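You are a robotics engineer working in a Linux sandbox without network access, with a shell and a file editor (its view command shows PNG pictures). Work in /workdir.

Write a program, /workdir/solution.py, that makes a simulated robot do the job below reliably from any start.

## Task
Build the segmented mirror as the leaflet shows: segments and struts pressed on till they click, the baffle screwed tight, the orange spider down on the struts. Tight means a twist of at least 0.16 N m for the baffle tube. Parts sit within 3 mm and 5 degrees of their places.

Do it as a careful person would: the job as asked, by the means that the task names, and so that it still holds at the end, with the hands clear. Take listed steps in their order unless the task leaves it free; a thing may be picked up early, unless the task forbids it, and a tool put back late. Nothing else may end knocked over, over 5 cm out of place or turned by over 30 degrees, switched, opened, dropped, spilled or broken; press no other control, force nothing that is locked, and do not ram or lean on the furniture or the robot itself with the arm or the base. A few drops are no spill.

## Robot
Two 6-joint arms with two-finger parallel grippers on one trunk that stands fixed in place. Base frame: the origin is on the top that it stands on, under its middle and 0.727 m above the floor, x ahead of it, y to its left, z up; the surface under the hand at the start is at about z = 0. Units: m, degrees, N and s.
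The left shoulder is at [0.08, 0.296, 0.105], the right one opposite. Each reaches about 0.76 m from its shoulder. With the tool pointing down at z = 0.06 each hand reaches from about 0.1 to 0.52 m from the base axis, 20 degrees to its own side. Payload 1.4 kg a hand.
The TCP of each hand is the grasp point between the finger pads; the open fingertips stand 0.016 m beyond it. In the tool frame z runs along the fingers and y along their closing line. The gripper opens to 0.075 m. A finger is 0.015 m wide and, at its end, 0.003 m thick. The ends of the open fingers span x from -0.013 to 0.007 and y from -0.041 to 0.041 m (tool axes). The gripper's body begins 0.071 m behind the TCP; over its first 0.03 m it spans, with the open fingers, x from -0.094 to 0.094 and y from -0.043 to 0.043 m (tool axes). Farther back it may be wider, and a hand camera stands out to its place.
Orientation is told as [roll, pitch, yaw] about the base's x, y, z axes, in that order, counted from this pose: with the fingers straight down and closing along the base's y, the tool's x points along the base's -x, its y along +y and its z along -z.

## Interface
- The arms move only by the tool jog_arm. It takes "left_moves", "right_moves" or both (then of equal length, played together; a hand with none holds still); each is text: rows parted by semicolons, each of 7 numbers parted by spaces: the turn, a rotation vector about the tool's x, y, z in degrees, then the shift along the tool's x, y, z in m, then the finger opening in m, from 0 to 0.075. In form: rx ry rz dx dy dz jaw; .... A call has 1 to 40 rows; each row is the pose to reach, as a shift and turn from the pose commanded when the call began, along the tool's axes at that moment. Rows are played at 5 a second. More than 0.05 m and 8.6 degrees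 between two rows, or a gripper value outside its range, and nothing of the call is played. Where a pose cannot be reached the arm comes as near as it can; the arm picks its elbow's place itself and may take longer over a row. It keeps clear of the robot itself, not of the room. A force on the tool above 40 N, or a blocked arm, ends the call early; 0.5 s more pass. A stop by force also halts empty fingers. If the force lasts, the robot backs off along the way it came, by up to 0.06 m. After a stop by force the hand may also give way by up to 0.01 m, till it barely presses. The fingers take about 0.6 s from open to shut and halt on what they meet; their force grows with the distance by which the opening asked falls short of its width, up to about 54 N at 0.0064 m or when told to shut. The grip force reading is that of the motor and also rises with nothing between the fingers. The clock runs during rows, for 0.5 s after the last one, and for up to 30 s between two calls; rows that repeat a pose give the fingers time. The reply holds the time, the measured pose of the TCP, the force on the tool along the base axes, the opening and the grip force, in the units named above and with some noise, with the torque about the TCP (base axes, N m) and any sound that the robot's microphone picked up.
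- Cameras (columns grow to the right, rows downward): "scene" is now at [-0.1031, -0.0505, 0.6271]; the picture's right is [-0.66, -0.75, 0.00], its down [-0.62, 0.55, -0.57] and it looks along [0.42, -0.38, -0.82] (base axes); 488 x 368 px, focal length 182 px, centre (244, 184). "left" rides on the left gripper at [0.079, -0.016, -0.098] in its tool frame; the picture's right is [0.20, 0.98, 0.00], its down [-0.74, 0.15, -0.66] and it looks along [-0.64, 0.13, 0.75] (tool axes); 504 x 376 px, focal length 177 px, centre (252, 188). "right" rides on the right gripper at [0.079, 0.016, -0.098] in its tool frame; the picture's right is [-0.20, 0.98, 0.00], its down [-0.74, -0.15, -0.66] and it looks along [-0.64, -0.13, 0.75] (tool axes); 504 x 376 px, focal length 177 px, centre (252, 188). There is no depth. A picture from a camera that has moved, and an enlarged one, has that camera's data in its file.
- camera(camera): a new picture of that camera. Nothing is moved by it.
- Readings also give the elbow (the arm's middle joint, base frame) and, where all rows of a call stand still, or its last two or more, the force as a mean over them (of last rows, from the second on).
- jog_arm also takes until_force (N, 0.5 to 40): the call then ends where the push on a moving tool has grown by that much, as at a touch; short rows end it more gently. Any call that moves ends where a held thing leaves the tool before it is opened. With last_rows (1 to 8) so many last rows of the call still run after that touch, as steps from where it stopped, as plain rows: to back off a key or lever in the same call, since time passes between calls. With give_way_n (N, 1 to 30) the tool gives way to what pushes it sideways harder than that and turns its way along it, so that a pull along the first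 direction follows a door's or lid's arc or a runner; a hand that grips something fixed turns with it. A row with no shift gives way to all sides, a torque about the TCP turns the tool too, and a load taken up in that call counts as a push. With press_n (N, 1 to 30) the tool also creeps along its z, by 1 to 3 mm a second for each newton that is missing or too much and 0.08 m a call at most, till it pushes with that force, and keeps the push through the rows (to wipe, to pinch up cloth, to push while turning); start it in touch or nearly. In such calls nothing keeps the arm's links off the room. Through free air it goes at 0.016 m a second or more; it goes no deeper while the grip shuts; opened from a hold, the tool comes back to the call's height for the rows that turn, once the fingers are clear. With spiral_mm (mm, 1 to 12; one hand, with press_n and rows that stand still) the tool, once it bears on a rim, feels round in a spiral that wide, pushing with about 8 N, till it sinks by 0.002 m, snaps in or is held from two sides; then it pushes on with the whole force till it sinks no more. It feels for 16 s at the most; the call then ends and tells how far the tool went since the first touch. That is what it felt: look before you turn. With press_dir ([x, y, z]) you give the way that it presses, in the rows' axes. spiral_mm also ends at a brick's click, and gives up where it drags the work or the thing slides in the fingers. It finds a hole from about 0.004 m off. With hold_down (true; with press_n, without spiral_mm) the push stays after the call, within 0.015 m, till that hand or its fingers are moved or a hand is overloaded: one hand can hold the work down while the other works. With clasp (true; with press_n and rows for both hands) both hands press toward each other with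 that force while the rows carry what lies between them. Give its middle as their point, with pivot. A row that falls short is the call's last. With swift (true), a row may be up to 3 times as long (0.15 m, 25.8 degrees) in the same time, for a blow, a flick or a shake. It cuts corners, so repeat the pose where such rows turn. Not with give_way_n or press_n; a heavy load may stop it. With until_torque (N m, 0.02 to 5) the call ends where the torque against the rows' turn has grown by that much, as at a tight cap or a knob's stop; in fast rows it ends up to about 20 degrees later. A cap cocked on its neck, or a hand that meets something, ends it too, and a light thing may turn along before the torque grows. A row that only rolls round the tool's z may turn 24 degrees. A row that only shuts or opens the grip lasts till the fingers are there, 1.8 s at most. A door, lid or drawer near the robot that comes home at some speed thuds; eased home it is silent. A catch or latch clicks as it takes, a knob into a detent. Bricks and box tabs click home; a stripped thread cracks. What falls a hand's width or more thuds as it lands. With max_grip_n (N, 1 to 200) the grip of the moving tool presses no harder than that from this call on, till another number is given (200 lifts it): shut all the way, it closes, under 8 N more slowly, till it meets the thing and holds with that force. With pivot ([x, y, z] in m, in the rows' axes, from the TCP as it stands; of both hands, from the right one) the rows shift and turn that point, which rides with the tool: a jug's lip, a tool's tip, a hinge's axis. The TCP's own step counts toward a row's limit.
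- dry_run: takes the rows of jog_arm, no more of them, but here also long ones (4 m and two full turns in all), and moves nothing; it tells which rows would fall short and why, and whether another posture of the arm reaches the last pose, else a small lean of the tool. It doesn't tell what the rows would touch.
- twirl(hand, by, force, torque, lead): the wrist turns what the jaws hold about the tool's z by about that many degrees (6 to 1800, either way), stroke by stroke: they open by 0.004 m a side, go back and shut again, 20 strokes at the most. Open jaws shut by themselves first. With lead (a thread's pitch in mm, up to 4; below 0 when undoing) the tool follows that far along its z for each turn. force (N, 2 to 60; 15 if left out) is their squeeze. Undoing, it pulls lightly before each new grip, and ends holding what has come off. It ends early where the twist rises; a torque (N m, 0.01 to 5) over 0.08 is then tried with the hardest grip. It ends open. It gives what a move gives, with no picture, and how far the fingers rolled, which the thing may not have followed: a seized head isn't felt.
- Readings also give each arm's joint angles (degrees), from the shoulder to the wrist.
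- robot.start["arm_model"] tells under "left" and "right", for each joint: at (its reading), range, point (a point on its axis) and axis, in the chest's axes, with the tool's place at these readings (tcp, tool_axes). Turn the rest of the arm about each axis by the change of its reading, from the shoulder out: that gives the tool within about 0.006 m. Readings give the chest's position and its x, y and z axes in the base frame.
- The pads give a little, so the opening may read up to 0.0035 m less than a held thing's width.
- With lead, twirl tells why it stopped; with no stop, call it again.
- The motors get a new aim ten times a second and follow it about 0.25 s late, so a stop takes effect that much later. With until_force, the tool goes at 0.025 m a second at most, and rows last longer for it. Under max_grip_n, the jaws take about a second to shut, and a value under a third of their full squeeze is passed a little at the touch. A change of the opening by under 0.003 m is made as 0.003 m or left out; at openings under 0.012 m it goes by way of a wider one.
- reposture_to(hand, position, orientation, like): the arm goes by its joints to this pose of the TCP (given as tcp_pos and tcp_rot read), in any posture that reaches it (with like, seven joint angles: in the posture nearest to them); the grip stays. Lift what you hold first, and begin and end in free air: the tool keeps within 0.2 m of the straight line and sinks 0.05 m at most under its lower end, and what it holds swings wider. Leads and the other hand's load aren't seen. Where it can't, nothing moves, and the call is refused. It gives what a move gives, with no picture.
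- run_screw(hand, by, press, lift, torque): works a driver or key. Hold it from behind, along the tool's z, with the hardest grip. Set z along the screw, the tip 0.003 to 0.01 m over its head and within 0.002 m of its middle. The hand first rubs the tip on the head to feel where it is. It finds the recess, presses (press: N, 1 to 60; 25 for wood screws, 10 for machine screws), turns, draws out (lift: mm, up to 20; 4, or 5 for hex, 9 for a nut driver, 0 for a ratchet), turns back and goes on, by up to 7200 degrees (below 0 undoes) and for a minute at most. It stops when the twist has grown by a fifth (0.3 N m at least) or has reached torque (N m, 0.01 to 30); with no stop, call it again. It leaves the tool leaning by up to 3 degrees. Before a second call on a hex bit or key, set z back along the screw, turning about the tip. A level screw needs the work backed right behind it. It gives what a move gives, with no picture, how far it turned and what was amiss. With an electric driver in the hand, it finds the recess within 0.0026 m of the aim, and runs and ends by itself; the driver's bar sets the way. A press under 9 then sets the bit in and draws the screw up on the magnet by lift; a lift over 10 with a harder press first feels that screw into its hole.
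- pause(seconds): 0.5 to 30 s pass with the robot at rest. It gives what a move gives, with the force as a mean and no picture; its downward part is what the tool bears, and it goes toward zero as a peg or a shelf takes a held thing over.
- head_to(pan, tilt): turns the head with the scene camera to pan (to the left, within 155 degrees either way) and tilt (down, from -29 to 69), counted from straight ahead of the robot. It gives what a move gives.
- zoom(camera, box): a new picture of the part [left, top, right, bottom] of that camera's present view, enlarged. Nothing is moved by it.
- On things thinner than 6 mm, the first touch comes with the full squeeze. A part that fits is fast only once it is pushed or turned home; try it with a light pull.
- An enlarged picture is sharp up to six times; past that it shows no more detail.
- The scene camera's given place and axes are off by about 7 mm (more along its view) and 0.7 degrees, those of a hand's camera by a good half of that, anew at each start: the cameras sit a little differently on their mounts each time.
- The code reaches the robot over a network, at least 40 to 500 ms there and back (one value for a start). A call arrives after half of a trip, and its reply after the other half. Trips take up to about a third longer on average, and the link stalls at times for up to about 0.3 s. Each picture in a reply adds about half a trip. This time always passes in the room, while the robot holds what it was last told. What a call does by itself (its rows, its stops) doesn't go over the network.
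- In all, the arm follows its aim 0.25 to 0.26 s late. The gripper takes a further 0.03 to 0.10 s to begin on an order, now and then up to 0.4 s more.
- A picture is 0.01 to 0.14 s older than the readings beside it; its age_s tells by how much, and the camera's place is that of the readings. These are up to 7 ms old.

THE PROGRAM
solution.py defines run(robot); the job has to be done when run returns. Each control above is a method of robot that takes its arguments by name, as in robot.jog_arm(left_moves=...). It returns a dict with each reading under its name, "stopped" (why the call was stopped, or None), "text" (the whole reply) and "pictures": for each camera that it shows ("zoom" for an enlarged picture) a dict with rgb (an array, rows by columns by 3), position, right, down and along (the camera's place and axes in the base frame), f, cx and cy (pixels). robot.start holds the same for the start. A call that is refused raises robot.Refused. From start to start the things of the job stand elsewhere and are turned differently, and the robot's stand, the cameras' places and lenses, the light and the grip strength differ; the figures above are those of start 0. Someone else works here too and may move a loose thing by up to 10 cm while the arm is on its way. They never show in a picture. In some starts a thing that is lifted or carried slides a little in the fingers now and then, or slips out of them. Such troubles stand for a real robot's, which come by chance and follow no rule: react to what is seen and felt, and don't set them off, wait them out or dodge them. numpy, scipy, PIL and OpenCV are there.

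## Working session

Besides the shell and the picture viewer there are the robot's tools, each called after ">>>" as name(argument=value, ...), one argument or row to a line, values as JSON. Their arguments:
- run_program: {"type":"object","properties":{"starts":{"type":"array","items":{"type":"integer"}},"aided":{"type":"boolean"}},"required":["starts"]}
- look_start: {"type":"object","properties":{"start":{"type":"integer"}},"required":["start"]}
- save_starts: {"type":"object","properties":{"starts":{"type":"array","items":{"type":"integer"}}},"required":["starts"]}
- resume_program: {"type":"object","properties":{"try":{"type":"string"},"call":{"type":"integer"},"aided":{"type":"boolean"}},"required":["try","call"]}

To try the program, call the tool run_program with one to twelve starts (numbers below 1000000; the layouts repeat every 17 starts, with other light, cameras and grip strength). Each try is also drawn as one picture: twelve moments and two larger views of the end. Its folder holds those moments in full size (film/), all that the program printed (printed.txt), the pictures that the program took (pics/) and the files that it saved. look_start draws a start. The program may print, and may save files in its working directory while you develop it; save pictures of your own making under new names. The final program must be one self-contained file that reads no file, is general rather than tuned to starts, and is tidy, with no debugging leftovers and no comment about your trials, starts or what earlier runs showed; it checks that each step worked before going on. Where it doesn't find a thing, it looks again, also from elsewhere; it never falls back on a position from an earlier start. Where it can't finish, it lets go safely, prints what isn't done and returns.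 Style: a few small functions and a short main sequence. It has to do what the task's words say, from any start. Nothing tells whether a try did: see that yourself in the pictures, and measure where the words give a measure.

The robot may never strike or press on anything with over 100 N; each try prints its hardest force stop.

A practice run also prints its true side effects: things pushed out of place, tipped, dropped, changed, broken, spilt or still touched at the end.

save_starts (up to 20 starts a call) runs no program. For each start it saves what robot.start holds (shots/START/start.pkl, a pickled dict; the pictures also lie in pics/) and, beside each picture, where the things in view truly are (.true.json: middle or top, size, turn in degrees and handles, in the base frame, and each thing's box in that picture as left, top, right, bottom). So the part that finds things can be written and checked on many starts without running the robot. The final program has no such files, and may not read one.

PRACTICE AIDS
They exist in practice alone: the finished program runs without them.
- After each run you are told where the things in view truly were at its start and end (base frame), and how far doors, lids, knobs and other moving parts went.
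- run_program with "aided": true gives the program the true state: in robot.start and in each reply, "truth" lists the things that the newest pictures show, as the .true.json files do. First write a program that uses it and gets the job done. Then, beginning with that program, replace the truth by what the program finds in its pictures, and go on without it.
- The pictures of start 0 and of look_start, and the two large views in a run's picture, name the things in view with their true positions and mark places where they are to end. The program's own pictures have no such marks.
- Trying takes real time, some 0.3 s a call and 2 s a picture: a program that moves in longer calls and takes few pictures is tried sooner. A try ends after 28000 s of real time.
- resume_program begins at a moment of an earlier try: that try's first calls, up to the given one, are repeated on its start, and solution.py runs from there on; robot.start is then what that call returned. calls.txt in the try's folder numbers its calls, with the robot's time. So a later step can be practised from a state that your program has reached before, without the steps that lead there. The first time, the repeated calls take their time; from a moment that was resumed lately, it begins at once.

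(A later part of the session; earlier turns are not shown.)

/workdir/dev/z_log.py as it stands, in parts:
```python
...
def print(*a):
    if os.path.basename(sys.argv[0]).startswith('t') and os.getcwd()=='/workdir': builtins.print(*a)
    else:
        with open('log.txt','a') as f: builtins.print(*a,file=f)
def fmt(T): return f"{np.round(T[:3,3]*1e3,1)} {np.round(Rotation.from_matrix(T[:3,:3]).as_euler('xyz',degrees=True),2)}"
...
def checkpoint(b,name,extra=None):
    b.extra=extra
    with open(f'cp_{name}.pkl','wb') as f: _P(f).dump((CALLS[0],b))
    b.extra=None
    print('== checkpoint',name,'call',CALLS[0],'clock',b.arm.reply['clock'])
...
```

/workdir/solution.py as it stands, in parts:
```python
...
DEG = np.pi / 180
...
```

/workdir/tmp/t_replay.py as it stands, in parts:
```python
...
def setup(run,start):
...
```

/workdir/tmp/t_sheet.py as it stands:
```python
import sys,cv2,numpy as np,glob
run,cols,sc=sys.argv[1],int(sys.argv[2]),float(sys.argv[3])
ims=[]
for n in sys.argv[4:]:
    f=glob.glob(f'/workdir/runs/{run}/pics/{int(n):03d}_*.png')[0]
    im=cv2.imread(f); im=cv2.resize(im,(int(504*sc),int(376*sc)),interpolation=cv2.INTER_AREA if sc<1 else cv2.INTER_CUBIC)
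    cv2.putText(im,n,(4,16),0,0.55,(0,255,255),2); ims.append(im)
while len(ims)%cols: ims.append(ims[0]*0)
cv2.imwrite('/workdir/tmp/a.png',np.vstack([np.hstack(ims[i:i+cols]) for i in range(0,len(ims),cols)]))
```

```bash
cd /workdir; cat dev/f_find.py dev/h_run.py; grep -n "SEGMENT\|class Part\|class Grip" -A6 dev/b_parts.py | head -120
```

```text
from e_plan import *  #dev


# ---------------------------------------------------------------- finding things

def pinpoint(view, guess, kind, depth, solids=None):
    """Fit a thing that stands upright, starting from a rough guess whose height is good to a depth."""
    solids, twist = solids or kind.solids, 8 * (kind.turns != ROUND)
    T = slide([view], turned(guess, *range(-twist, twist + 1, 2)), solids, grid(0.02, 0.0025)).pose
    T = fit([view], T, solids, (0.01, 0.01, depth, 0.005, 0.005, 0.1), 0.005).pose
    return fit([view], T, solids, (0.003, 0.003, depth / 2, 0.005, 0.005, 0.05), 0.002)


def likeness(view, T, solids):
    """How well a thing's colours match at a pose; little, if most of it cannot be seen there."""
    shown = len(outline(view, T, solids)[0])
    whole = len(outline(view.unhidden(), T, solids)[0])
    return slide([view], [T], solids, grid(0, 1), 0.002).share * min(1, shown / max(0.6 * whole, 12))


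def search(look, kind, centre, radius, wanted=1, allowed=lambda T: True):
    """Up to so many things of a kind round a centre: spotted in a whole picture, proved in a close one."""
    whole, found = look(), []
    places = spots(whole, kind.colour, kind.height, kind.size, centre, radius)
    guesses = [upright(place + UP * PLATE_TOP * (kind is BACKPLATE)) for place in places]
    yaws = np.arange(0, 360 / kind.turns, kind.yaw_step)
    rough = [slide([whole], turned(T, *yaws), kind.solids, grid(0.8 * kind.size, 0.004), 0.004)
             for T in list(filter(allowed, guesses))[:wanted + 11]]
    for match in sorted(rough, key=lambda m: -m.share)[:wanted + 2]:
        T = match.pose
        if match.share > 0.2 and len(found) < wanted and allowed(T) and all(apart(T, F) > 0.04 for F in found):
            view = look(box_round(T, kind.solids, 0.03))
            refine = lambda guess: pinpoint(view, guess, kind, 0.008 if kind is BACKPLATE else 0.0003)
            best = refine(T)
            best = max([best] + [refine(best.pose @ rival) for rival in kind.rivals], key=strength)
            print("   ", kind.name, round(match.share, 2), fmt(best.pose), round(best.share, 2), best.count, round(likeness(view, best.pose, kind.solids), 2))  #dbg
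            if best.share + likeness(view, best.pose, kind.solids) > 1.1:
                found.append(best.pose)
    return found


def resting(attitude, part):
    """A part's pose as it rests in this attitude with its middle over the origin."""
    T = attitude @ pose(-UP * part.length / 2)
    return raised(T, -min(apply(T, solid.corners)[:, 2].min() for solid in part.solids))


def fallen_poses(part, lean):
    """The ways that a part may lie on the origin, leaning by so many degrees."""
    spins = np.arange(0, 360 / part.turns, max(part.yaw_step, 8)) if lean < 60 else [0]
    headings = range(0, 360, 10 if len(spins) == 1 else 40) if lean else [0]
    return np.array([resting(spun, part) for heading in headings
                     for spun in turned(upright((0, 0, 0), heading * DEG) @ pose(turn=(0, lean * DEG, 0)), *spins)])


def squared(T):
    """The pose made quite upright, if it stands nearly so on the bench."""
    return upright(T[:3, 3], yaw_of(T)) if tilt_of(T) < 10 * DEG and T[2, 3] < 0.009 else T


def wrong_way_round(view, T, part):
    """Whether the fine detail that marks one end of a part shows at its other end."""
    fine = ndimage.gaussian_gradient_magnitude(np.log(view.rgb.sum(2) + 30), 1.0)

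    def detail(place, points):
        points = apply(place, points)
        pixels = view.pixels(points)
        sunk = view.depth(points) - view.first_hit(pixels, [(place, part.solids), *view.bodies])[1]
        shown = view.inside(pixels, 3) & (sunk < 0.003)
        return np.median(sample(fine, pixels[shown])) + 1e-4 if shown.sum() > 5 else np.nan

    if not part.mark:
        return False
    marked, plain, least = part.mark
    right, wrong = (detail(place, marked) / detail(place, plain) for place in (T, T @ end_for_end(part.length)))
    print("    ends", right, wrong)  #dbg
    return wrong > least or right < least / 2.3


def fit_fallen(views, guess, part, doubt=1.0):
    """Fit a part that may lie anyhow; a round one that lies nearly level is taken to be quite so."""
    middle = pose(UP * part.length / 2)
    solids = placed(inv(middle), part.solids)
    spread = doubt * np.array([0.005] * 3 + [0.15, 0.15, 1e-4 if part.turns == ROUND else 0.15])
    found = fit(views, guess @ middle, solids, spread, 0.006 * doubt)
    if part.turns == ROUND and abs(found.pose[2, 2]) < 0.09:
        level = upright(found.pose[:3, 3], bearing(found.pose[:3, 2])) @ pose(turn=(0, 90 * DEG, 0))
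        found = fit(views, level, solids, spread * (1, 1, 1, 1, 0, 0), 0.006 * doubt)
    return Fit(found.pose @ inv(middle), found.share, found.count)


def find_leaflet(views, plate):
    """The backplate's pose with its x axis toward the leaflet, and the leaflet's pose; None if it does not show."""
    options = []
    for frame, across in itertools.product(turned(plate, 0, 120, 240), np.arange(-0.16, 0.17, 0.08)):
        guesses = turned(frame @ pose((0.225, across, -PLATE_TOP)), *range(-102, -77, 4))
        options.append((slide(views, guesses, PAGE, grid(0.048, 0.008), 0.008), frame))
    match, frame = max(options, key=lambda option: strength(option[0]))
    print("    leaflet", fmt(inv(frame) @ match.pose), match.share, match.count, sorted(round(strength(o[0])) for o in options)[-6:])  #dbg
    if match.share > 0.22:
        return frame, fit(views, match.pose, PAGE, (0.01, 0.01, 0.001, 0.002, 0.002, 0.05), 0.008).pose


@dataclass(eq=False)
class Thing:
    kind: Kind
    pose: np.ndarray
    views: tuple = ()   # that show how it lies, if it has fallen
    unseen: bool = False


class Bench:
    """What stands where, as the working arm has it, and the looking that keeps this up to date."""

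    def __init__(self, robot):
        self.robot, self.arms = robot, [Arm(robot, side) for side in ("left", "right")]
        self.scene, self.skew = robot.start["pictures"]["scene"], np.eye(4)
        self.fixed = [(np.eye(4), MAST)] + [(pose(arm.chain.base), ARM_FOOT) for arm in self.arms]
        self.arm = self.plate = self.rack = self.held = self.grip = None
        self.built, self.loose, self.stands, self.tried = list(PLATE), [], [], []

    def bodies(self, without=()):
        """All that may hide something or be run into, but for the working arm."""
        bodies = self.fixed + [(np.eye(4), arm.solids()) for arm in self.arms if arm is not self.arm]
        bodies += [(T, solids) for T, solids in ((self.plate, self.built), (self.rack, RACK)) if T is not None]
        return [body for body in bodies + [(thing.pose, thing.kind.solids) for thing in self.loose]
                if not any(body[0] is T for T in without)]

    def obstacles(self, without=(), level=0.0):
        """The same with the bench's top, which counts as high as a strut until the rack is found."""
        top = block((-1, 1), (-1, 1), (-0.1, 0.135 if self.rack is None else level))
        return self.bodies(without) + [(np.eye(4), [top]), (self.plate, WALL), (pose(self.arm.chain.base), SHOULDER)]

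    def from_above(self, points=None):
        picture = photograph(self.robot, "scene", View(self.scene, self.skew @ told_camera(self.scene)), points)
        if points is None:
            self.scene = picture
        own = [(np.eye(4), self.arm.solids())] if self.arm else []
        return View(picture, self.skew @ told_camera(picture), self.bodies() + own)

    def from_hand(self, points=None, without=()):
        return self.arm.look(points, self.bodies(without))

    def go(self, goal, load=(), room=-0.002):
        """Bring the tool to a pose by a clear way."""
        posture, ok = self.arm.reaches(goal)
        balls = np.vstack([hand_balls(self.arm.jaw, self.arm.mount[:3, 3]), *load])
        if not ok[0] or clearance(self.arm, posture, balls, self.obstacles())[0] < room:
            raise Trouble("a pose is out of reach")
        if not self.arm.follow(route(self.arm, posture[0], balls, self.obstacles())):
            raise Trouble("the arm was stopped on its way")

    def find_backplate(self):
        """Draw both arms in, find the backplate and choose the arm that stands nearest to it."""
        for arm in self.arms:
            draw_in(arm)
        pan = self.robot.start["head pan, tilt"][0]
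        for turn in (0, 45, -45, 90, -90):
            if turn:
                self.robot.head_to(pan=float(np.clip(pan + turn, -150, 150)), tilt=55)
            for self.plate in search(self.from_above, BACKPLATE, (0.25, 0), 0.6):
                self.skew = pose(UP * (PLATE_TOP - self.plate[2, 3]))
                self.plate = upright(apply(self.skew, self.plate[:3, 3]), yaw_of(self.plate))
                self.arm = min(self.arms, key=lambda arm: apart(pose(arm.chain.base), self.plate))
                return
        raise Trouble("the backplate was not found")

    def calibrate(self):
        """Learn the arm's errors from views of the backplate; return these views."""
        arm, first, views = self.arm, self.plate, []
        heading = bearing(self.plate[:3, 3] - arm.chain.base)
        for back, height, yaw, tilt in ((0.01, 0.16, 0, 15), (0.01, 0.085, 0, 0), (0, 0.08, 75, 0),
                                        (0, 0.08, -75, 0), (0, 0.1, 0, 28), (0.01, 0.165, 0, 15)):
            tip = self.plate[:3, 3] * (1, 1, 0) - polar(back, heading, -height)
            arm.follow(arm.reaches(grasp_pose(tip, heading + yaw * DEG, tilt * DEG))[0])
            if len(views) == 1:
                arm.find_fingers()
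            views.append((arm.look(), arm.read_q))
            if len(views) > 1:
                self.sight_backplate(views[-1][0], first=not arm.sightings)
        if len(arm.sightings) < 3:
            raise Trouble("the hand camera does not make out the backplate")
        for view, read_q in views:
            view.camera, view.bodies = arm.camera(read_q), [(arm.tool_at(read_q), hand_solids(OPEN))]
        self.skew = self.plate @ inv(first) @ self.skew
        return [view for view, _ in views[1:]]

    def orient(self, views):
        """Settle where the backplate has its sockets, and which of them points to the leaflet."""
        self.plate = max(turned(self.plate, 0, 60), key=lambda T: strength(fit(views, T, PLATE, [0.001] * 6, 0.002)))
        print("    parity", [round(strength(fit(views, T, PLATE, [0.001] * 6, 0.002))) for T in turned(self.plate, 0, 60)])  #dbg
        for view in views:
            view.bodies.append((self.plate, PLATE))
        found = find_leaflet(views + [self.from_above()], self.plate)
        if not found:
            draw_in(self.arm)
            found = find_leaflet([self.from_hand(), self.from_above()], self.plate)
        if not found:
            raise Trouble("the leaflet was not found")
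        self.plate = found[0]
        self.fixed.append((found[1], TENT))

    def sight_backplate(self, view, first):
        """Fit the backplate in a view of the hand camera and put the arm's errors right by it."""
        pitches, rises, span = ((-6, 0, 6), (-0.012, 0, 0.012), 0.051) if first else ((0,), (0,), 0.021)
        axis, spread = self.plate[:3, :3].T @ self.arm.tool[:3, 1], [0.01] * 3 + [0.05] * 3
        guesses = [raised(T, rise) for pitch in pitches for rise in rises
                   for T in turned(self.plate @ pose(turn=axis * pitch * DEG), *range(-6, 7, 3))]
        rough = slide([view], guesses, PLATE, grid(span, 0.003))
        seen = fit([view], fit([view], rough.pose, PLATE, spread, 0.006).pose, PLATE, spread, 0.002)
        print("    plate", fmt(seen.pose), round(rough.share, 2), round(seen.share, 2), seen.count)  #dbg
        if seen.share > 0.7:
            self.arm.sightings.append((self.arm.read_q, inv(view.camera) @ seen.pose))
            self.plate = self.arm.calibrate(seen.pose)

    def holds(self, T, room):
        """Whether a known body comes as near as this to a point."""
        return any(solid.gap(apply(inv(place), T[:3, 3])) < room for place, solids in self.bodies() for solid in solids)

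    def free_for(self, T, room=0.012):
        """Whether a thing that is not yet known could stand here."""
        local = apply(inv(self.plate), T[:3, 3])
        return -0.32 < local[0] < 0.36 and norm(local[:2]) > 0.098 + room and not self.holds(raised(T, 0.01), room)

    def look_for(self, kind, wanted, look):
        """Search one view for more things of a kind, and note them."""
        for T in search(look, kind, self.plate[:2, 3], 0.58, wanted, self.free_for) if wanted > 0 else []:
            self.stands.append(T[:3, 3].copy())
            if kind is FULL_RACK:
                self.rack = T
                self.loose += [Thing(STRUT, T @ cup) for cup in CUPS]
            else:
                self.loose.append(Thing(kind, T))

    def missing(self, kind, count):
        return int(self.rack is None) if kind is FULL_RACK else count - sum(t.kind is kind for t in self.loose)

    def views_of(self, point):
        """Pictures of a point's surroundings from the hand camera, from three sides."""
        heading, views = bearing(point - self.arm.chain.base), []
        for turn in (60, 0, -60):
            for tilt, distance in itertools.product((10, 30, -15, 45, 60), (0.14, 0.1, 0.19)):
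                try:
                    self.go(backed(grasp_pose(point, heading + turn * DEG, tilt * DEG), distance), room=0.015)
                except Trouble:
                    continue
                views.append(self.from_hand())
                break
        return views

    def suspects(self, views, part, centre, radius):
        """Patches of a part's colour that no known thing accounts for."""
        places = []
        for view in views:
            found = spots(view, part.colour, 0.012, part.size, centre, radius)
            hits = view.first_hit(view.pixels(found + 0.012 * UP), view.bodies)[0]
            for place in [p for p, hit in zip(found, hits) if not hit or hit.colour not in (part.colour, None)][:4]:
                if all(norm(place - other) > max(0.02, part.length / 3) for other in places):
                    places.append(place)
        return places

    def find_fallen(self, part, views, places):
        """The best fit of a part that lies anyhow near one of these places, on the bench or on the backplate."""
        rough, top = [], 0.16 if part is SPIDER else 0.052
        for place, lean in itertools.product(places, part.leans):
            heights = np.arange(0, top if apart(pose(place), self.plate) < 0.16 else 0.01, 0.008)
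            shifts = (grid(max(0.024, 0.4 * part.length), 0.004) + UP * heights[:, None, None]).reshape(-1, 3)
            rough.append(slide(views, pose(place) @ fallen_poses(part, lean), part.solids, shifts, 0.004))
        fits = [fit_fallen(views, fit_fallen(views, match.pose @ rival, part).pose, part, 0.4)
                for match in sorted(rough, key=strength)[-6:] for rival in [np.eye(4), *part.rivals]]
        for f in sorted(fits, key=strength): print("    fallen", fmt(f.pose @ pose(UP * part.length / 2)), round(f.share, 2), f.count, self.may_lie(part, f.pose), [round(likeness(v, f.pose, part.solids), 2) for v in views])  #dbg
        fits = [found for found in fits if found.share > 0.65 and self.may_lie(part, found.pose)]
        return max(fits, key=strength, default=None)

    def may_lie(self, part, T):
        """Whether a part could lie thus: outside of all known bodies, and on the bench or on the backplate."""
        middle = T @ pose(UP * part.length / 2)
        lowest = min(apply(T, solid.corners)[:, 2].min() for solid in part.solids)
        return not self.holds(middle, -0.001) and (abs(lowest) < 0.02 or apart(middle, self.plate) < 0.11)

    def seek(self, part, last_seen):
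        """Find a part that has been dropped or moved: close by at first, then wherever the scene camera hints."""
        for point in itertools.chain([apply(last_seen, UP * part.length / 2) * (1, 1, 0)], self.hints(part)):
            views = self.views_of(point + 0.015 * UP)
            SEEKS.append((part.name, point, [v.index for v in views], truth(self.robot, ""), [t.pose for t in self.loose]))  #dbg
            checkpoint(self, f"seek{len(SEEKS)}", views)  #dbg
            found = views and self.find_fallen(part, views, [point] + self.suspects(views, part, point, 0.16))
            if found:
                if part.mark and found.pose[:3, 2] @ last_seen[:3, 2] < -0.5:
                    found.pose = found.pose @ end_for_end(part.length)
                self.loose.append(Thing(part, squared(found.pose), tuple(views)))
                return

    def hints(self, part):
        """Places where the scene camera sees something like a stray part, the likeliest first."""
        view = self.from_above()
        places = [p for p in self.suspects([view], part, self.plate[:2, 3], 0.55) if self.free_for(pose(p), 0)]
        guesses = [T for lean in part.leans for T in fallen_poses(part, lean)]
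        shifts = grid(max(0.024, 0.4 * part.length), 0.004)
        matches = [slide([view], pose(place) @ guesses, part.solids, shifts, 0.004) for place in places]
        for match in sorted(matches, key=strength, reverse=True)[:3]:
            yield apply(match.pose, UP * part.length / 2) * (1, 1, 0)

    def step_back(self, swing):
        """Draw the hand in and up, swung by so many degrees from the backplate; tell whether it got there."""
        heading = bearing(self.plate[:3, 3] - self.arm.chain.base) + swing * DEG
        for radius in (0.18, 0.25):
            try:
                self.go(grasp_pose(self.arm.chain.base + polar(radius, heading, 0.175), heading, 20 * DEG), room=0.015)
            except Trouble:
                continue
            return True
        return False

    def survey(self, needs):
        """Look round with both cameras, from one place after another, until these things are known."""
        for swing in (None, 45, -45, 90, -90, 20, -20, 0):
            if swing is not None and not self.step_back(swing):
                continue
            for look in (self.from_above, self.from_hand):
                whole = look()
                for kind, count in needs.items():
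                    whole.bodies = self.bodies() + whole.bodies
                    self.look_for(kind, self.missing(kind, count), lambda p=None: whole if p is None else look(p))
                if all(self.missing(*need) <= 0 for need in needs.items()):
                    return
def run(robot):
    bench, steps = Bench(robot), list(STEPS)
    try:
        bench.find_backplate()
        bench.orient(bench.calibrate())
        bench.survey({FULL_RACK: 1, SEGMENT: 6, BAFFLE: 1, SPIDER: 1})
        if bench.rack is None:
            raise Trouble("the strut rack was not found")
        while steps:
            mount(bench, *steps[0])
            steps.pop(0)
        print("The mirror is built.")
    except (Trouble, robot.Refused) as trouble:
        print(f"Stopped: {trouble}. Not done:", ", ".join(part.name for part, _ in steps))
    if bench.arm:
        try:
            stand_clear(bench)
        except (Trouble, robot.Refused) as trouble:
            print(f"The hand is not clear: {trouble}.")
58:class Grip:
59-    """A way to hold a part, in the part's axes, with angles in degrees."""
60-    tip: np.ndarray     # where the fingertips go
61-    width: float
62-    headings: tuple     # of the hand, to be repeated in each turn of the part that looks alike
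63-    tilts: tuple        # of the hand, the best first
64-    depth: float = 0.0  # how far the fingertips reach past their point
--
68:class Part(Kind):
69-    """A kind of part, with what it takes to grip it and to put it on."""
70-    balls: list
71-    length: float
72-    leans: tuple        # in degrees, how it may lie after a fall
73-    rests: tuple        # and how it may lean when it is set down, the best first
74-    grips: list         # the first one puts it on; the others only bring it to a better spot
--
93:SEGMENT = Part("mirror segment", HEXAGON, 6, "gold", 0.012, 0.025, 15, [],
94-               balls=[(*polar(0.02, a * DEG, 0.008), 0.01) for a in range(30, 390, 60)],
95-               length=0.016, leans=(0, 20, 40, 90), rests=(0, 20, 98, 180), standoff=0.065, lead=0.008,
96-               grips=[Grip(UP * 0.0055, 0.05, (30,), (10, 0, 20, 28, -10)),
97-                      Grip(UP * 0.0055, 0.05, (30,), (-20, -30, 37, -40, 45)),
98-                      Grip(polar(0.011, 30 * DEG, 0.0055), 0.05, (30, 210),
99-                           (60, -55, 52, -48, -42, -37, -32, -27, -20)),
```

```bash
cd /workdir; ls runs/061_start512/pics/*.png | sed 's/.*\///; s/.png//' | tr '\n' ' '; sed -n 55,135p dev/b_parts.py; sed -n '180,256p' runs/061_start512/calls.txt | tr '\n' ';'
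```

```text
000_left 000_right 000_scene 004_scene 005_zoom 008_right 011_zoom 012_right 015_right 018_right 020_right 023_right 024_scene 025_scene 026_zoom 027_zoom 029_zoom 030_zoom 031_zoom 032_zoom 033_zoom 034_zoom 035_zoom 036_zoom 037_right 039_zoom 041_zoom 042_zoom 046_zoom 049_zoom 055_zoom 058_zoom 064_zoom 067_zoom 091_zoom 094_zoom 100_zoom 102_zoom 106_zoom 109_zoom 135_zoom 138_zoom 144_zoom 146_zoom 150_zoom 153_zoom 176_zoom 178_zoom 189_right 191_right 193_right 196_zoom 198_zoom 202_zoom 204_zoom 215_zoom 222_zoom 244_zoom 247_zoom 256_zoom 258_zoom 262_zoom 267_zoom 289_zoom 292_zoom 296_zoom 303_right 305_right 307_right 310_zoom 313_zoom 316_zoom 321_zoom 325_zoom 332_zoom 334_zoom 351_right 353_right 355_right 358_zoom 363_zoom 368_zoom 372_zoom 378_zoom 380_zoom 394_right 397_right 399_right 401_zoom 404_zoom 410_zoom 413_zoom 429_right 431_right 433_right 436_zoom 439_zoom 443_zoom 445_zoom 461_right 463_right 465_right 467_zoom 470_zoom 475_zoom 478_zoom 493_right 495_right 497_right 499_zoom 504_zoom 509_zoom 511_zoom 527_right 529_right 531_right 533_zoom 536_zoom 545_zoom 547_zoom 564_right 566_right 568_right 570_zoom 573_zoom 579_zoom 581_zoom 596_right 598_right 600_right 603_zoom 606_zoom 611_zoom 613_zoom 628_right 630_right 632_right 635_zoom 641_zoom 647_zoom 649_zoom 664_right 666_right 668_right 671_zoom 675_zoom 682_zoom 684_zoom 705_right 707_right 710_right 712_zoom 716_zoom 722_zoom 724_zoom 739_right 741_right 744_right 746_zoom 749_zoom 754_zoom 756_zoom 772_right 774_right 776_right 779_zoom 784_zoom 789_zoom 791_zoom 806_right 808_right 810_right 812_zoom 819_zoom 825_zoom 827_zoom 842_right 844_right 846_right 848_zoom 851_zoom 856_zoom 859_zoom 874_right 876_right 878_right 

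@dataclass(eq=False)
class Grip:
    """A way to hold a part, in the part's axes, with angles in degrees."""
    tip: np.ndarray     # where the fingertips go
    width: float
    headings: tuple     # of the hand, to be repeated in each turn of the part that looks alike
    tilts: tuple        # of the hand, the best first
    depth: float = 0.0  # how far the fingertips reach past their point


@dataclass(eq=False)
class Part(Kind):
    """A kind of part, with what it takes to grip it and to put it on."""
    balls: list
    length: float
    leans: tuple        # in degrees, how it may lie after a fall
    rests: tuple        # and how it may lean when it is set down, the best first
    grips: list         # the first one puts it on; the others only bring it to a better spot
    standoff: float     # how far back from a grip the hand is well clear of it
    lead: float         # how far above its place it first meets what it goes on
    mark: tuple = ()    # tells its ends apart: points on fine detail, plain points, and their least contrast


def circles(radii, heights):
    return [polar(r, a * DEG, z) for r in radii for z in heights for a in range(0, 360, 7)]


def end_for_end(length):
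    return pose(UP * length, (np.pi, 0, 0))


ROUND = 24
STEEPEST = 66   # with a hand that leans more, a part can only be laid on its side
BACKPLATE = Kind("backplate", PLATE, 3, "white", PLATE_TOP, 0.08, 5, [upright((0, 0, 0), 60 * DEG)])
FULL_RACK = Kind("strut rack", RACK + [solid for cup in CUPS for solid in placed(cup, STICK)],
                 2, "dark", 0.03, 0.04, 6, [pose((x, 0, 0)) for x in (-0.05, 0.05)])
SEGMENT = Part("mirror segment", HEXAGON, 6, "gold", 0.012, 0.025, 15, [],
               balls=[(*polar(0.02, a * DEG, 0.008), 0.01) for a in range(30, 390, 60)],
               length=0.016, leans=(0, 20, 40, 90), rests=(0, 20, 98, 180), standoff=0.065, lead=0.008,
               grips=[Grip(UP * 0.0055, 0.05, (30,), (10, 0, 20, 28, -10)),
                      Grip(UP * 0.0055, 0.05, (30,), (-20, -30, 37, -40, 45)),
                      Grip(polar(0.011, 30 * DEG, 0.0055), 0.05, (30, 210),
                           (60, -55, 52, -48, -42, -37, -32, -27, -20)),
                      Grip(UP * 0.0105, 0.05, (30,), (-130, 140, 170, 180, -165))],
               mark=(circles((0.006, 0.0075, 0.009), [0.001]), circles((0.014, 0.017, 0.02), [0.001]), 5))
BAFFLE = Part("baffle tube", TUBE, ROUND, "dark", 0.03, 0.02, 360, [],
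              balls=row_of_balls((0, 0, 0.015), (0, 0, 0.04), 0.02, 3),
              length=0.056, leans=(0, 90), rests=(0, 90, 180), standoff=0.045, lead=0.012,
              grips=[Grip(UP * 0.036, 0.035, (0,), (0, 10)),
                     Grip(UP * 0.036, 0.035, (0,), (20, -20, 35, -35, 45)),
                     Grip(UP * 0.036, 0.035, (0,), (55, 60, 90, -90), 0.006),
                     Grip(UP * 0.02, 0.035, (0,), (135, -135), 0.004)],
              mark=(circles([0.0162], (0.038, 0.043, 0.048)), circles([0.0162], (0.008, 0.013, 0.018)), 1.5))
STRUT = Part("strut", STICK, ROUND, "dark", 0.006, 0.01, 360, [end_for_end(0.128)],
             balls=row_of_balls((0, 0, 0.006), (0, 0, 0.122), 0.007, 12),
             length=0.128, leans=(0, 60, 75, 90, 105, 120), rests=(0, 90), standoff=0.085, lead=0.018,
             grips=[Grip(UP * 0.07, 0.012, (0,), (20, 30, 10, 35, 40, 0, 55)),
                    Grip(UP * 0.07, 0.012, (0,), (-20, 65, 90, -90), 0.002),
                    Grip(UP * 0.095, 0.012, (0,), (60, 90, -90, -68), 0.002),
                    Grip(UP * 0.035, 0.012, (0,), (120, 90, -90, -112), 0.002)],
             mark=(circles([0.0055], (0.006, 0.009)), circles([0.0065], (0.12, 0.123)), 1.2))
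SPIDER = Part("spider", STAR, 3, "orange", 0.02, 0.02, 4, [],
              balls=[ball for socket in SOCKETS
                     for ball in row_of_balls(UP * 0.008, socket[:3, 3] + UP * 0.004, 0.01, 7)],
              length=0.027, leans=(0, 20), rests=(0, 20, 40), standoff=0.05, lead=0.014,
              grips=[Grip(UP * 0.013, 0.032, range(0, 120, 15), (20, 10, 30, 40, 0)),
                     Grip(UP * 0.013, 0.032, range(0, 120, 15), (-20,)),
                     Grip(polar(0.09, 0, -0.0005), 0.018, range(130, 231, 10), (30, 38, 45))])


# The work place: the wall in the backplate's axes, the robot's mast in its own.
WALL = [block((0.42, 0.6), (-1, 1), (-0.1, 1))]
MAST = [rod(0.055, 0, 0.04), Solid([polar(0.048, a) + at for a in range(7) for at in ((0, 0, 0), (-0.12, 0, 0.5))])]
ARM_FOOT = [rod(0.038, 0, 0.09)]
SHOULDER = [lathe([(0.045, 0.045), (0.07, 0.08), (0.074, 0.14), (0.04, 0.175)], sides=12)]
180 289.4 s jog_arm;181 290.5 s jog_arm;182 291.6 s jog_arm;183 292.7 s jog_arm;184 292.9 s zoom;185 295.0 s jog_arm;186 296.0 s jog_arm;187 297.1 s jog_arm;188 298.2 s jog_arm;189 299.3 s jog_arm;190 299.5 s zoom;191 300.9 s jog_arm;192 301.8 s jog_arm;193 302.7 s jog_arm;194 303.6 s jog_arm;195 304.4 s jog_arm;196 305.3 s jog_arm;197 306.2 s jog_arm;198 307.1 s jog_arm;199 308.0 s jog_arm;200 308.9 s jog_arm;201 309.8 s jog_arm;202 310.6 s jog_arm;203 311.5 s jog_arm;204 312.4 s jog_arm;205 313.3 s jog_arm;206 314.1 s jog_arm;207 315.2 s jog_arm;208 316.7 s jog_arm;209 319.0 s jog_arm;210 321.9 s jog_arm;211 322.1 s zoom;212 324.3 s jog_arm;213 325.4 s jog_arm;214 325.5 s zoom;215 327.7 s jog_arm;216 328.8 s jog_arm;217 329.9 s jog_arm;218 330.9 s jog_arm;219 332.0 s jog_arm;220 333.5 s jog_arm;221 335.4 s jog_arm;222 335.6 s zoom;223 339.4 s jog_arm;224 339.6 s zoom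;225 341.7 s jog_arm;226 342.8 s jog_arm;227 343.9 s jog_arm;228 344.1 s zoom;229 346.1 s jog_arm;230 347.2 s jog_arm;231 348.3 s jog_arm;232 349.4 s jog_arm;233 349.6 s zoom;234 351.1 s jog_arm;235 352.0 s jog_arm;236 352.9 s jog_arm;237 353.8 s jog_arm;238 354.7 s jog_arm;239 355.6 s jog_arm;240 356.5 s jog_arm;241 357.4 s jog_arm;242 358.2 s jog_arm;243 359.1 s jog_arm;244 360.0 s jog_arm;245 360.9 s jog_arm;246 361.8 s jog_arm;247 362.7 s jog_arm;248 363.6 s jog_arm;249 364.6 s jog_arm;250 366.1 s jog_arm;251 368.4 s jog_arm;252 371.5 s jog_arm;253 371.7 s zoom;254 373.8 s jog_arm;255 374.9 s jog_arm;256 375.1 s zoom;
```

```bash
cd /workdir; python3 tmp/t_sheet.py 061_start512 5 0.62 289 292 296 303 305 307 310 313 316 321 325 332 334 351 353 355 358 363 368 372 378 380 394 397 399; cp tmp/a.png tmp/a1.png; python3 tmp/t_sheet.py 061_start512 5 0.62 401 404 410 413 429 431 433 436 439 443 445 461 467 470 475 478 493 499 504 509 511 527 533 545 547; cp tmp/a.png tmp/a2.png
```

```text
(no output)
```

View /workdir/tmp/a1.png

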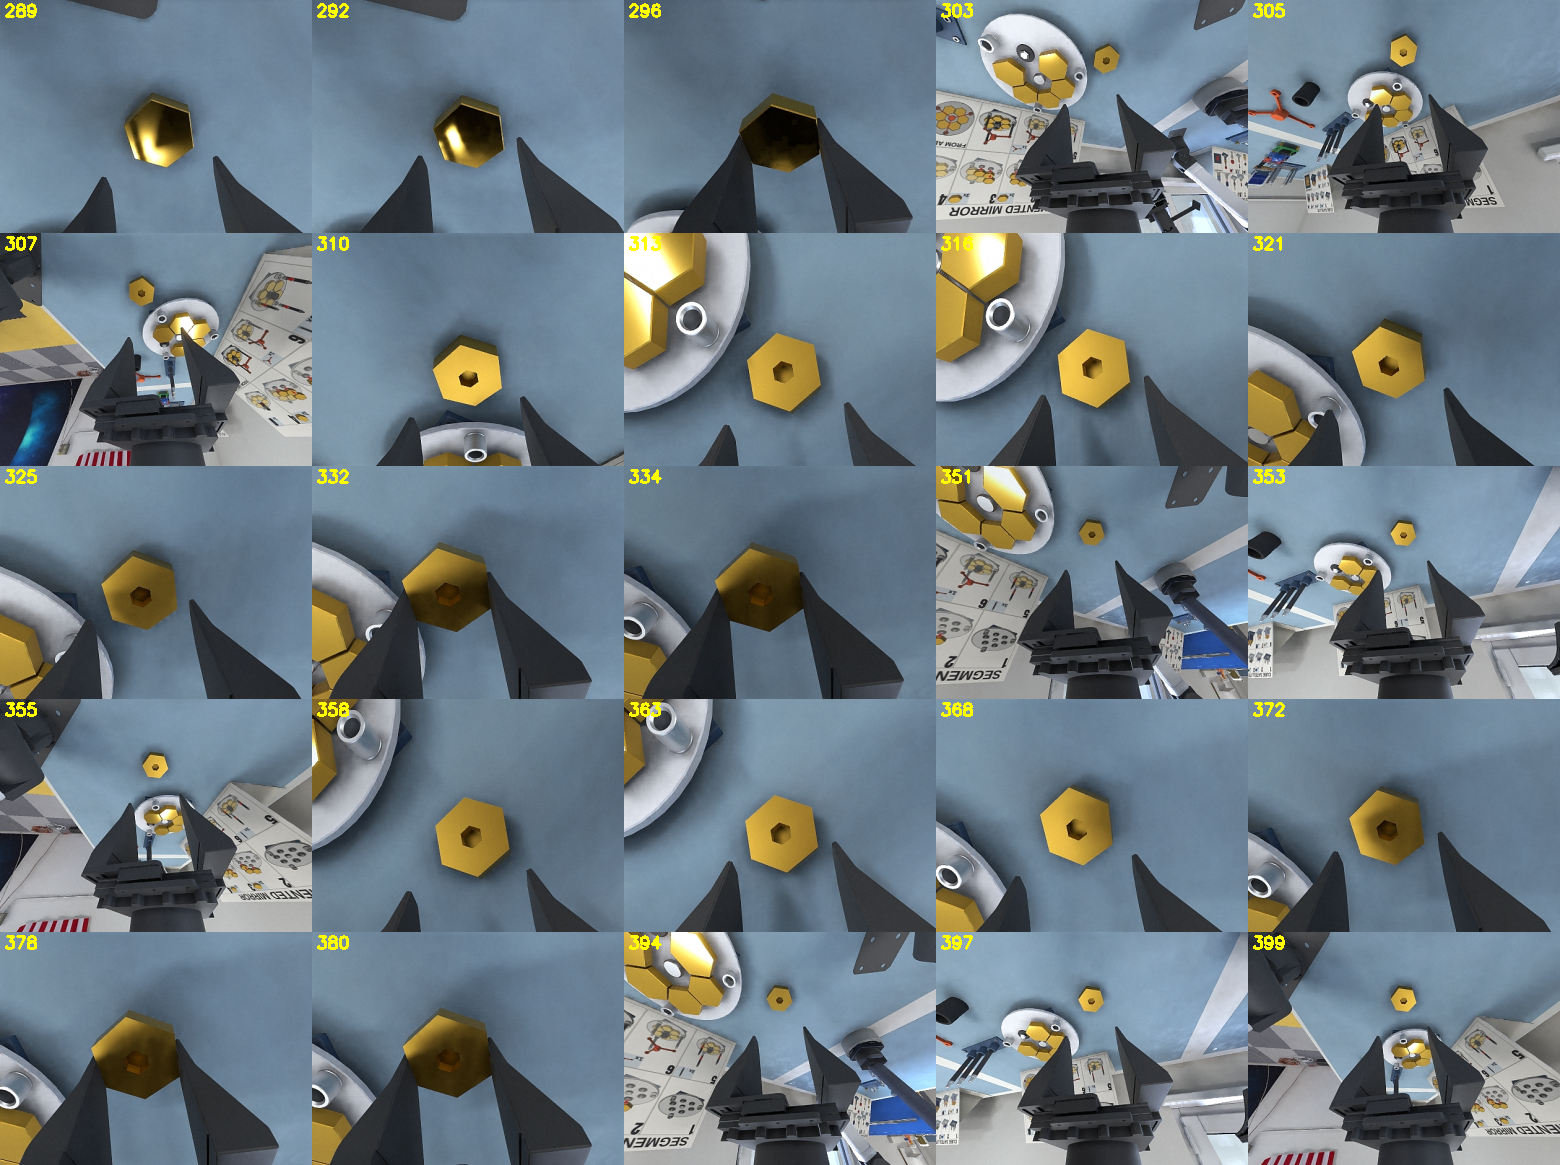

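View /workdir/tmp/a2.png

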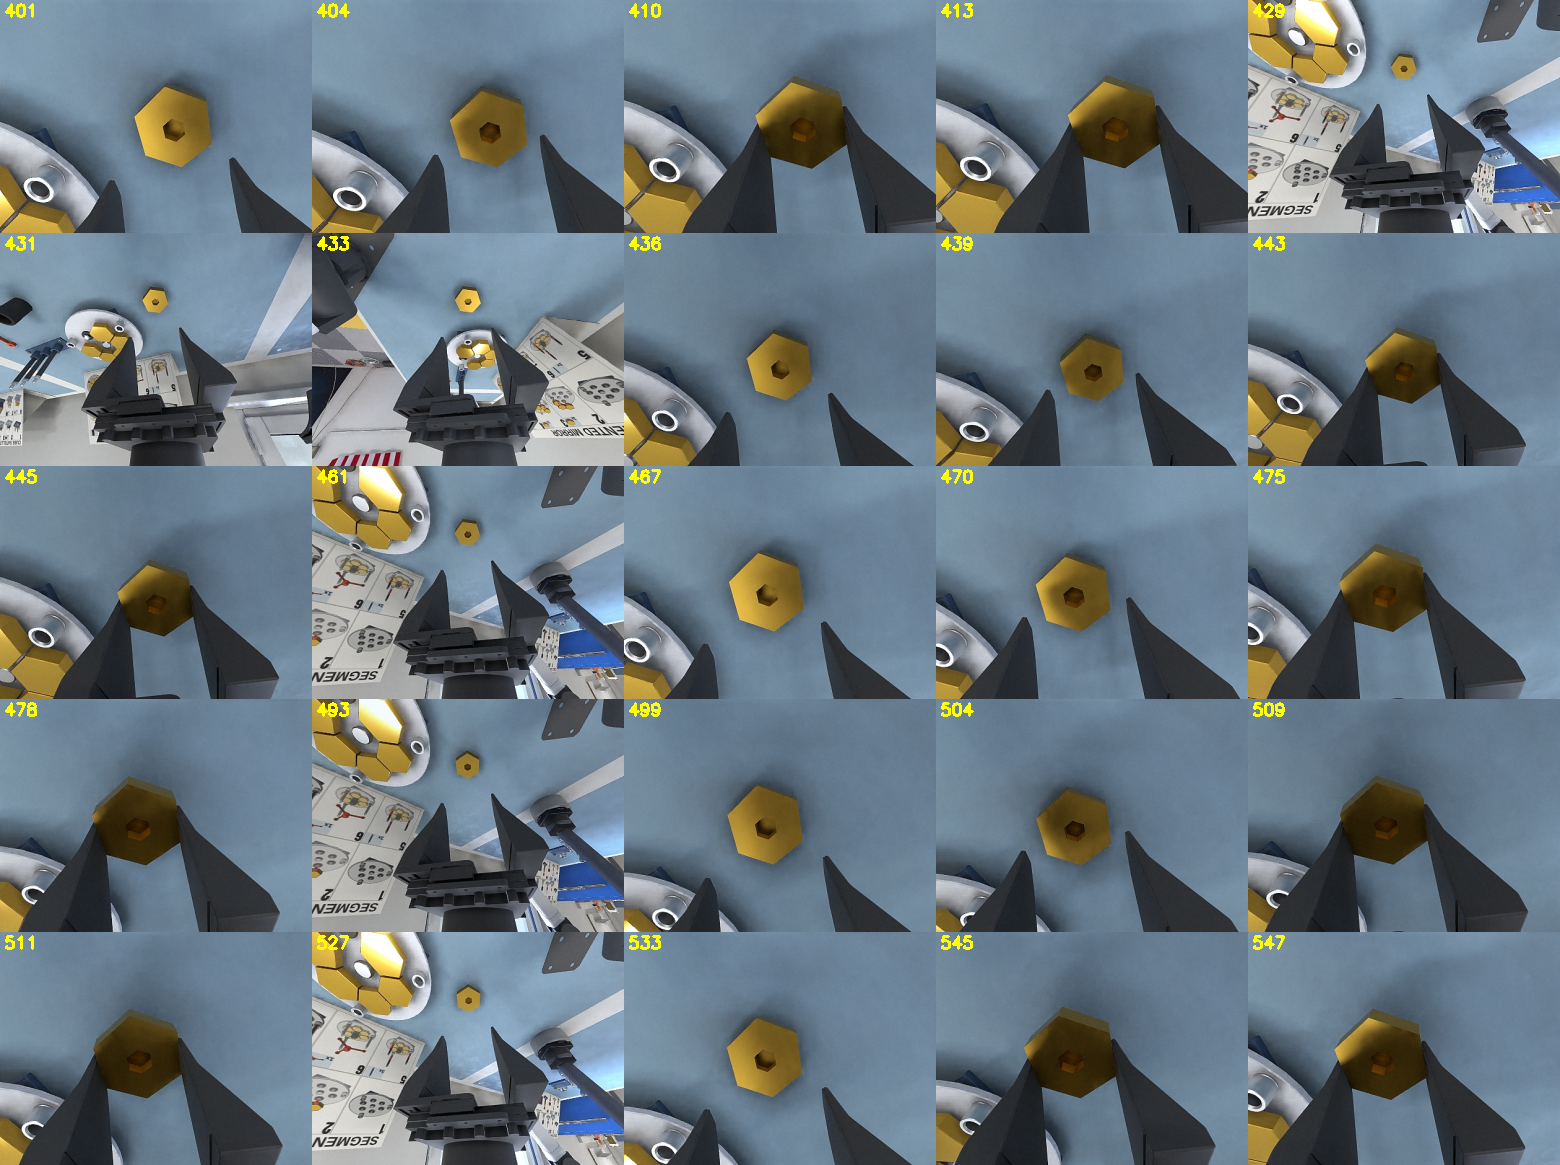

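```bash
cd /workdir; cat dev/mk.sh dev/final.sh; cp -r dev dev_bak5; sh dev/mk.sh; cat > tmp/t_flip.py <<'EOF'
import sys,time; sys.path.insert(0,'/workdir/tmp')
from t_replay import *
b,P,Q=setup('061_start512',512)
print(Q[:5]); print(fmt(b.plate),np.round(b.arm.error[:12]/DEG,2))
for t in b.loose: print(t.kind.name,fmt(t.pose))
import os; os.chdir('/workdir/runs/061_start512'); checkpoint(b,0)
EOF
time python3 tmp/t_flip.py 2>&1 | tail -20; cp tmp/final_v3.py solution.py; cat dev/z_log.py | head -80; ls tmp/*.py | tr '\n' ' '
```

```text
cd /workdir && python3 dev/build.py dev/a_geom.py dev/b_parts.py dev/c_vision.py dev/d_arm.py dev/e_plan.py dev/f_find.py dev/g_job.py dev/z_log.py ${1:-tmp/e.py} && python3 -c "import solution"
cd /workdir && FINAL=1 python3 dev/build.py dev/a_geom.py dev/b_parts.py dev/c_vision.py dev/d_arm.py dev/e_plan.py dev/f_find.py dev/g_job.py dev/h_run.py && python3 -c "import solution" && wc solution.py
    mirror segment 0.64 [ 314.1 -133.5    0.2] [-0.4  -0.14 53.24] 0.89 96.99999999525596 0.84
    baffle tube 0.45 [ 292.2 -167.6   -0. ] [-0.2   0.08  5.34] 0.12 11.999999997729656 0.26
    baffle tube 0.39 [  35.6 -217.    -0. ] [-0.29  0.24 -4.75] 0.14 15.999999996944663 0.22
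    baffle tube 0.36 [  35.7 -216.8   -0. ] [-0.34  0.24 -2.87] 0.15 17.999999996522423 0.24
    strut rack 0.66 [ 542.8 -432.6    0.9] [  0.08  -0.27 135.24] 0.86 198.99999996483947 0.72
    baffle tube 0.86 [ 377.8 -449.4   -0. ] [-0.16 -0.06  0.66] 0.96 143.99999998022236 0.98
    spider 0.99 [ 486.5 -586.2    0.3] [-0.12  0.01 36.08] 0.89 243.9999999469539 0.99
[46, 49, 55, 58, 64]
[ 405.  -252.9   29. ] [ 0.    0.   45.32] [-0.   -0.18  0.41  0.53  0.05  2.34  0.   -0.01  0.04  0.24 -0.    0.  ]
mirror segment [  64.3 -119.9    0.1] [ 0.19 -0.58 34.8 ]
mirror segment [ 314.3 -391.6    0.1] [-0.38 -0.22 41.05]
mirror segment [ 156.5 -183.3    0.2] [-0.29  0.05 53.14]
mirror segment [161.2  65.    0.2] [-0.03 -0.23 -4.38]
mirror segment [256.6 -46.1   0.1] [ 0.   -0.12 -1.19]
mirror segment [ 314.1 -133.5    0.2] [-0.4  -0.14 53.24]
strut [ 578.3 -467.8    5.7] [  0.08  -0.27 135.24]
strut [ 542.8 -432.6    5.9] [  0.08  -0.27 135.24]
strut [ 507.3 -397.4    6.1] [  0.08  -0.27 135.24]
baffle tube [ 377.8 -449.4   -0. ] [-0.16 -0.06  0.66]
spider [ 486.5 -586.2    0.3] [-0.12  0.01 36.08]
import pickle, sys, time
LOG=[]; LIVE=[]
import builtins, os
def print(*a):
    if os.path.basename(sys.argv[0]).startswith('t') and os.getcwd()=='/workdir': builtins.print(*a)
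    else:
        with open('log.txt','a') as f: builtins.print(*a,file=f)
def fmt(T): return f"{np.round(T[:3,3]*1e3,1)} {np.round(Rotation.from_matrix(T[:3,:3]).as_euler('xyz',degrees=True),2)}"
np.set_printoptions(suppress=True,linewidth=200,legacy="1.25"); import warnings; warnings.filterwarnings("ignore","Gimbal")
_note=Arm.note
def note(self,reply):
    r=_note(self,reply)
    extra=[l for l in r['text'].split('\n') if not l.startswith(('left_','right_','chest','head','clock')) and 'joints allow' not in l]
    extra=[l for l in extra if not l.startswith('stops so far')]
    if VERB or extra: print('   .',r['clock'],'tool',fmt(self.tool@POINTING_DOWN),'F',self.force,'w',self.width,r[self.side+'_finger_force'],extra,*(('q',r[self.side+'_joint angles'],'lag',fmt(inv(self.read)@self.aim),[l for l in r['text'].split('\n') if 'joints allow' in l]) if VERB and hasattr(self,'aim') else ()))
    return r
Arm.note=note; VERB=True
_look=Arm.look
def look(self,*a,**k):
    v=_look(self,*a,**k); LOG.append(dict(rgb=v.rgb.astype('u1'),f=v.f,centre=v.centre,camera=v.camera,tool=self.tool,read_q=self.read_q,width=self.width,clock=self.reply['clock'],pic=None)); v.index=len(LOG)-1; return v
Arm.look=look
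def save(**k): pickle.dump(dict(views=LOG,**k),open('log.pkl','wb'))
def truth(robot,name):
    return [t for t in robot.camera(camera='scene')['truth'] if name in t['name']]
def restore(robot,run,start,side='right'):
    L=pickle.load(open(f'/workdir/runs/{run}/log.pkl','rb')); S=pickle.load(open(f'/workdir/shots/{start}/start.pkl','rb'))
    class R: pass
    r=R(); r.start=S; a=Arm(r,side); a.robot=robot; a.error=L['error']; a.mount=L['mount']; a.note(robot.pause(seconds=0.5)); a.aim=a.read; a.jaw=OPEN if a.reply[side+'_finger_force']<5 else 0
    return a,L['plate']

def truth_check(b):
    T=b.robot.camera(camera='scene').get('truth',[]); S=inv(b.skew)
    for t in b.loose:
        c=apply(S,t.pose[:3,3]); d=[(norm(np.array(u['centre'][:2])-c[:2]),u['name']) for u in T]
        print('  known',t.kind.name,fmt(t.pose),[(round(x*1e3),n) for x,n in sorted(d)[:1]])
    for u in T:
        if u['name']=='leaflet': print('  leaflet true',u['centre'],u['yaw'],'found',fmt(S@b.fixed[-1][0]))

import types, io
def _view(rgb,f,c,cam,bodies): return View(dict(rgb=rgb,f=f,cx=c[0]+.5,cy=c[1]+.5),cam,bodies)
class _P(pickle.Pickler):
    def persistent_id(self,o):
        if o is _view: return ('kind','_view')
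        if o is ROBOT[0]: return ('robot',)
        if isinstance(o,Kind): return ('kind',[k for k,v in globals().items() if isinstance(v,Kind) and k.isupper() and v.name==o.name][0])
        if isinstance(o,type) and globals().get(o.__name__) is o and o.__module__==__name__: return ('kind',o.__name__)
    def reducer_override(self,o):
        if isinstance(o,View): return (_view,(o.rgb.astype('u1'),o.f,o.centre,o.camera,o.bodies))
        if type(o).__module__==__name__ and not isinstance(o,(type,Kind)): return (object.__new__,(type(o),),o.__dict__)
        return NotImplemented
class _U(pickle.Unpickler):
    def persistent_load(self,p): return ROBOT[0] if p[0]=='robot' else globals()[p[1]]
ROBOT=[None]; CALLS=[0]
class Counting:
    def __init__(self,r): self._r=r; self.start=r.start; self.Refused=r.Refused
    def __getattr__(self,n):
        f=getattr(self._r,n)
        def g(**k):
            CALLS[0]+=1
            if CALLS[0]>1300 or time.process_time()>1500: raise SystemError('too many calls')
            try: return f(**k)
            except self.Refused as e: print('   REFUSED',e,k); raise
        return g
SEEKS=[]
def checkpoint(b,name,extra=None):
    b.extra=extra
    with open(f'cp_{name}.pkl','wb') as f: _P(f).dump((CALLS[0],b))
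    b.extra=None
    print('== checkpoint',name,'call',CALLS[0],'clock',b.arm.reply['clock'])
def resume(robot,run,name):
    ROBOT[0]=robot; CALLS[0],b=_U(open(f'/workdir/runs/{run}/cp_{name}.pkl','rb')).load()
    if hasattr(robot,'start'):
        a=b.arm; lag=inv(a.read)@a.aim; old=a.read; a.note(robot.start); a.aim=a.read@lag; print('resumed off by',fmt(inv(old)@a.read))
    return b

FITS=[]; _fit=fit
def fit(views,guess,solids,spread,reach=0.004):
    r=_fit(views,guess,solids,spread,reach)
    idx=[v.index for v in views if hasattr(v,'index')]
    if idx: FITS.append(dict(views=idx,guess=guess,pose=r.pose,share=r.share,count=r.count,solids=[(s.corners,s.colour) for s in solids] if len(solids)<12 else len(solids),spread=spread))
tmp/e.py tmp/e0.py tmp/e1.py tmp/e2.py tmp/e_drop.py tmp/e_drop2.py tmp/e_dry.py tmp/e_x.py tmp/f.py tmp/final_v1.py tmp/final_v2.py tmp/final_v3.py tmp/g.py tmp/grid.py tmp/held_set.py tmp/init.py tmp/leaf.py tmp/mont.py tmp/off.py tmp/p.py tmp/p1.py tmp/p2.py tmp/p3.py tmp/p4.py tmp/p60.py tmp/p61.py tmp/p62.py tmp/p63.py tmp/p64.py tmp/p65.py tmp/p66.py tmp/p67.py tmp/p68.py tmp/p_flip.py tmp/p_foot.py tmp/p_h.py tmp/p_h2.py tmp/p_l.py tmp/p_line.py tmp/p_par.py tmp/p_par2.py tmp/p_rest.py tmp/p_w.py tmp/p_w2.py tmp/reach.py tmp/show.py tmp/sub.py tmp/t.py tmp/t1.py tmp/t2.py tmp/t3.py tmp/t4.py tmp/t5.py tmp/t6.py tmp/t7.py tmp/t70.py tmp/t71.py tmp/t72.py tmp/t73.py tmp/t8.py tmp/t9.py tmp/t_501.py tmp/t_502.py tmp/t_502b.py tmp/t_502c.py tmp/t_502d.py tmp/t_502e.py tmp/t_dry.py tmp/t_dry2.py tmp/t_e2.py tmp/t_ends.py tmp/t_flip.py tmp/t_foot.py tmp/t_foot2.py tmp/t_held.py tmp/t_held2.py tmp/t_held3.py tmp/t_lay.py tmp/t_leaf5.py tmp/t_lint.py tmp/t_low.py tmp/t_mc.py tmp/t_moved.py tmp/t_near.py tmp/t_over.py tmp/t_rack.py tmp/t_reach.py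 tmp/t_replay.py tmp/t_route.py tmp/t_set2.py tmp/t_sh.py tmp/t_sheet.py tmp/t_slid.py tmp/t_stats.py tmp/top.py tmp/variants.py 
real	0m55.817s
user	0m55.590s
sys	0m1.291s
```

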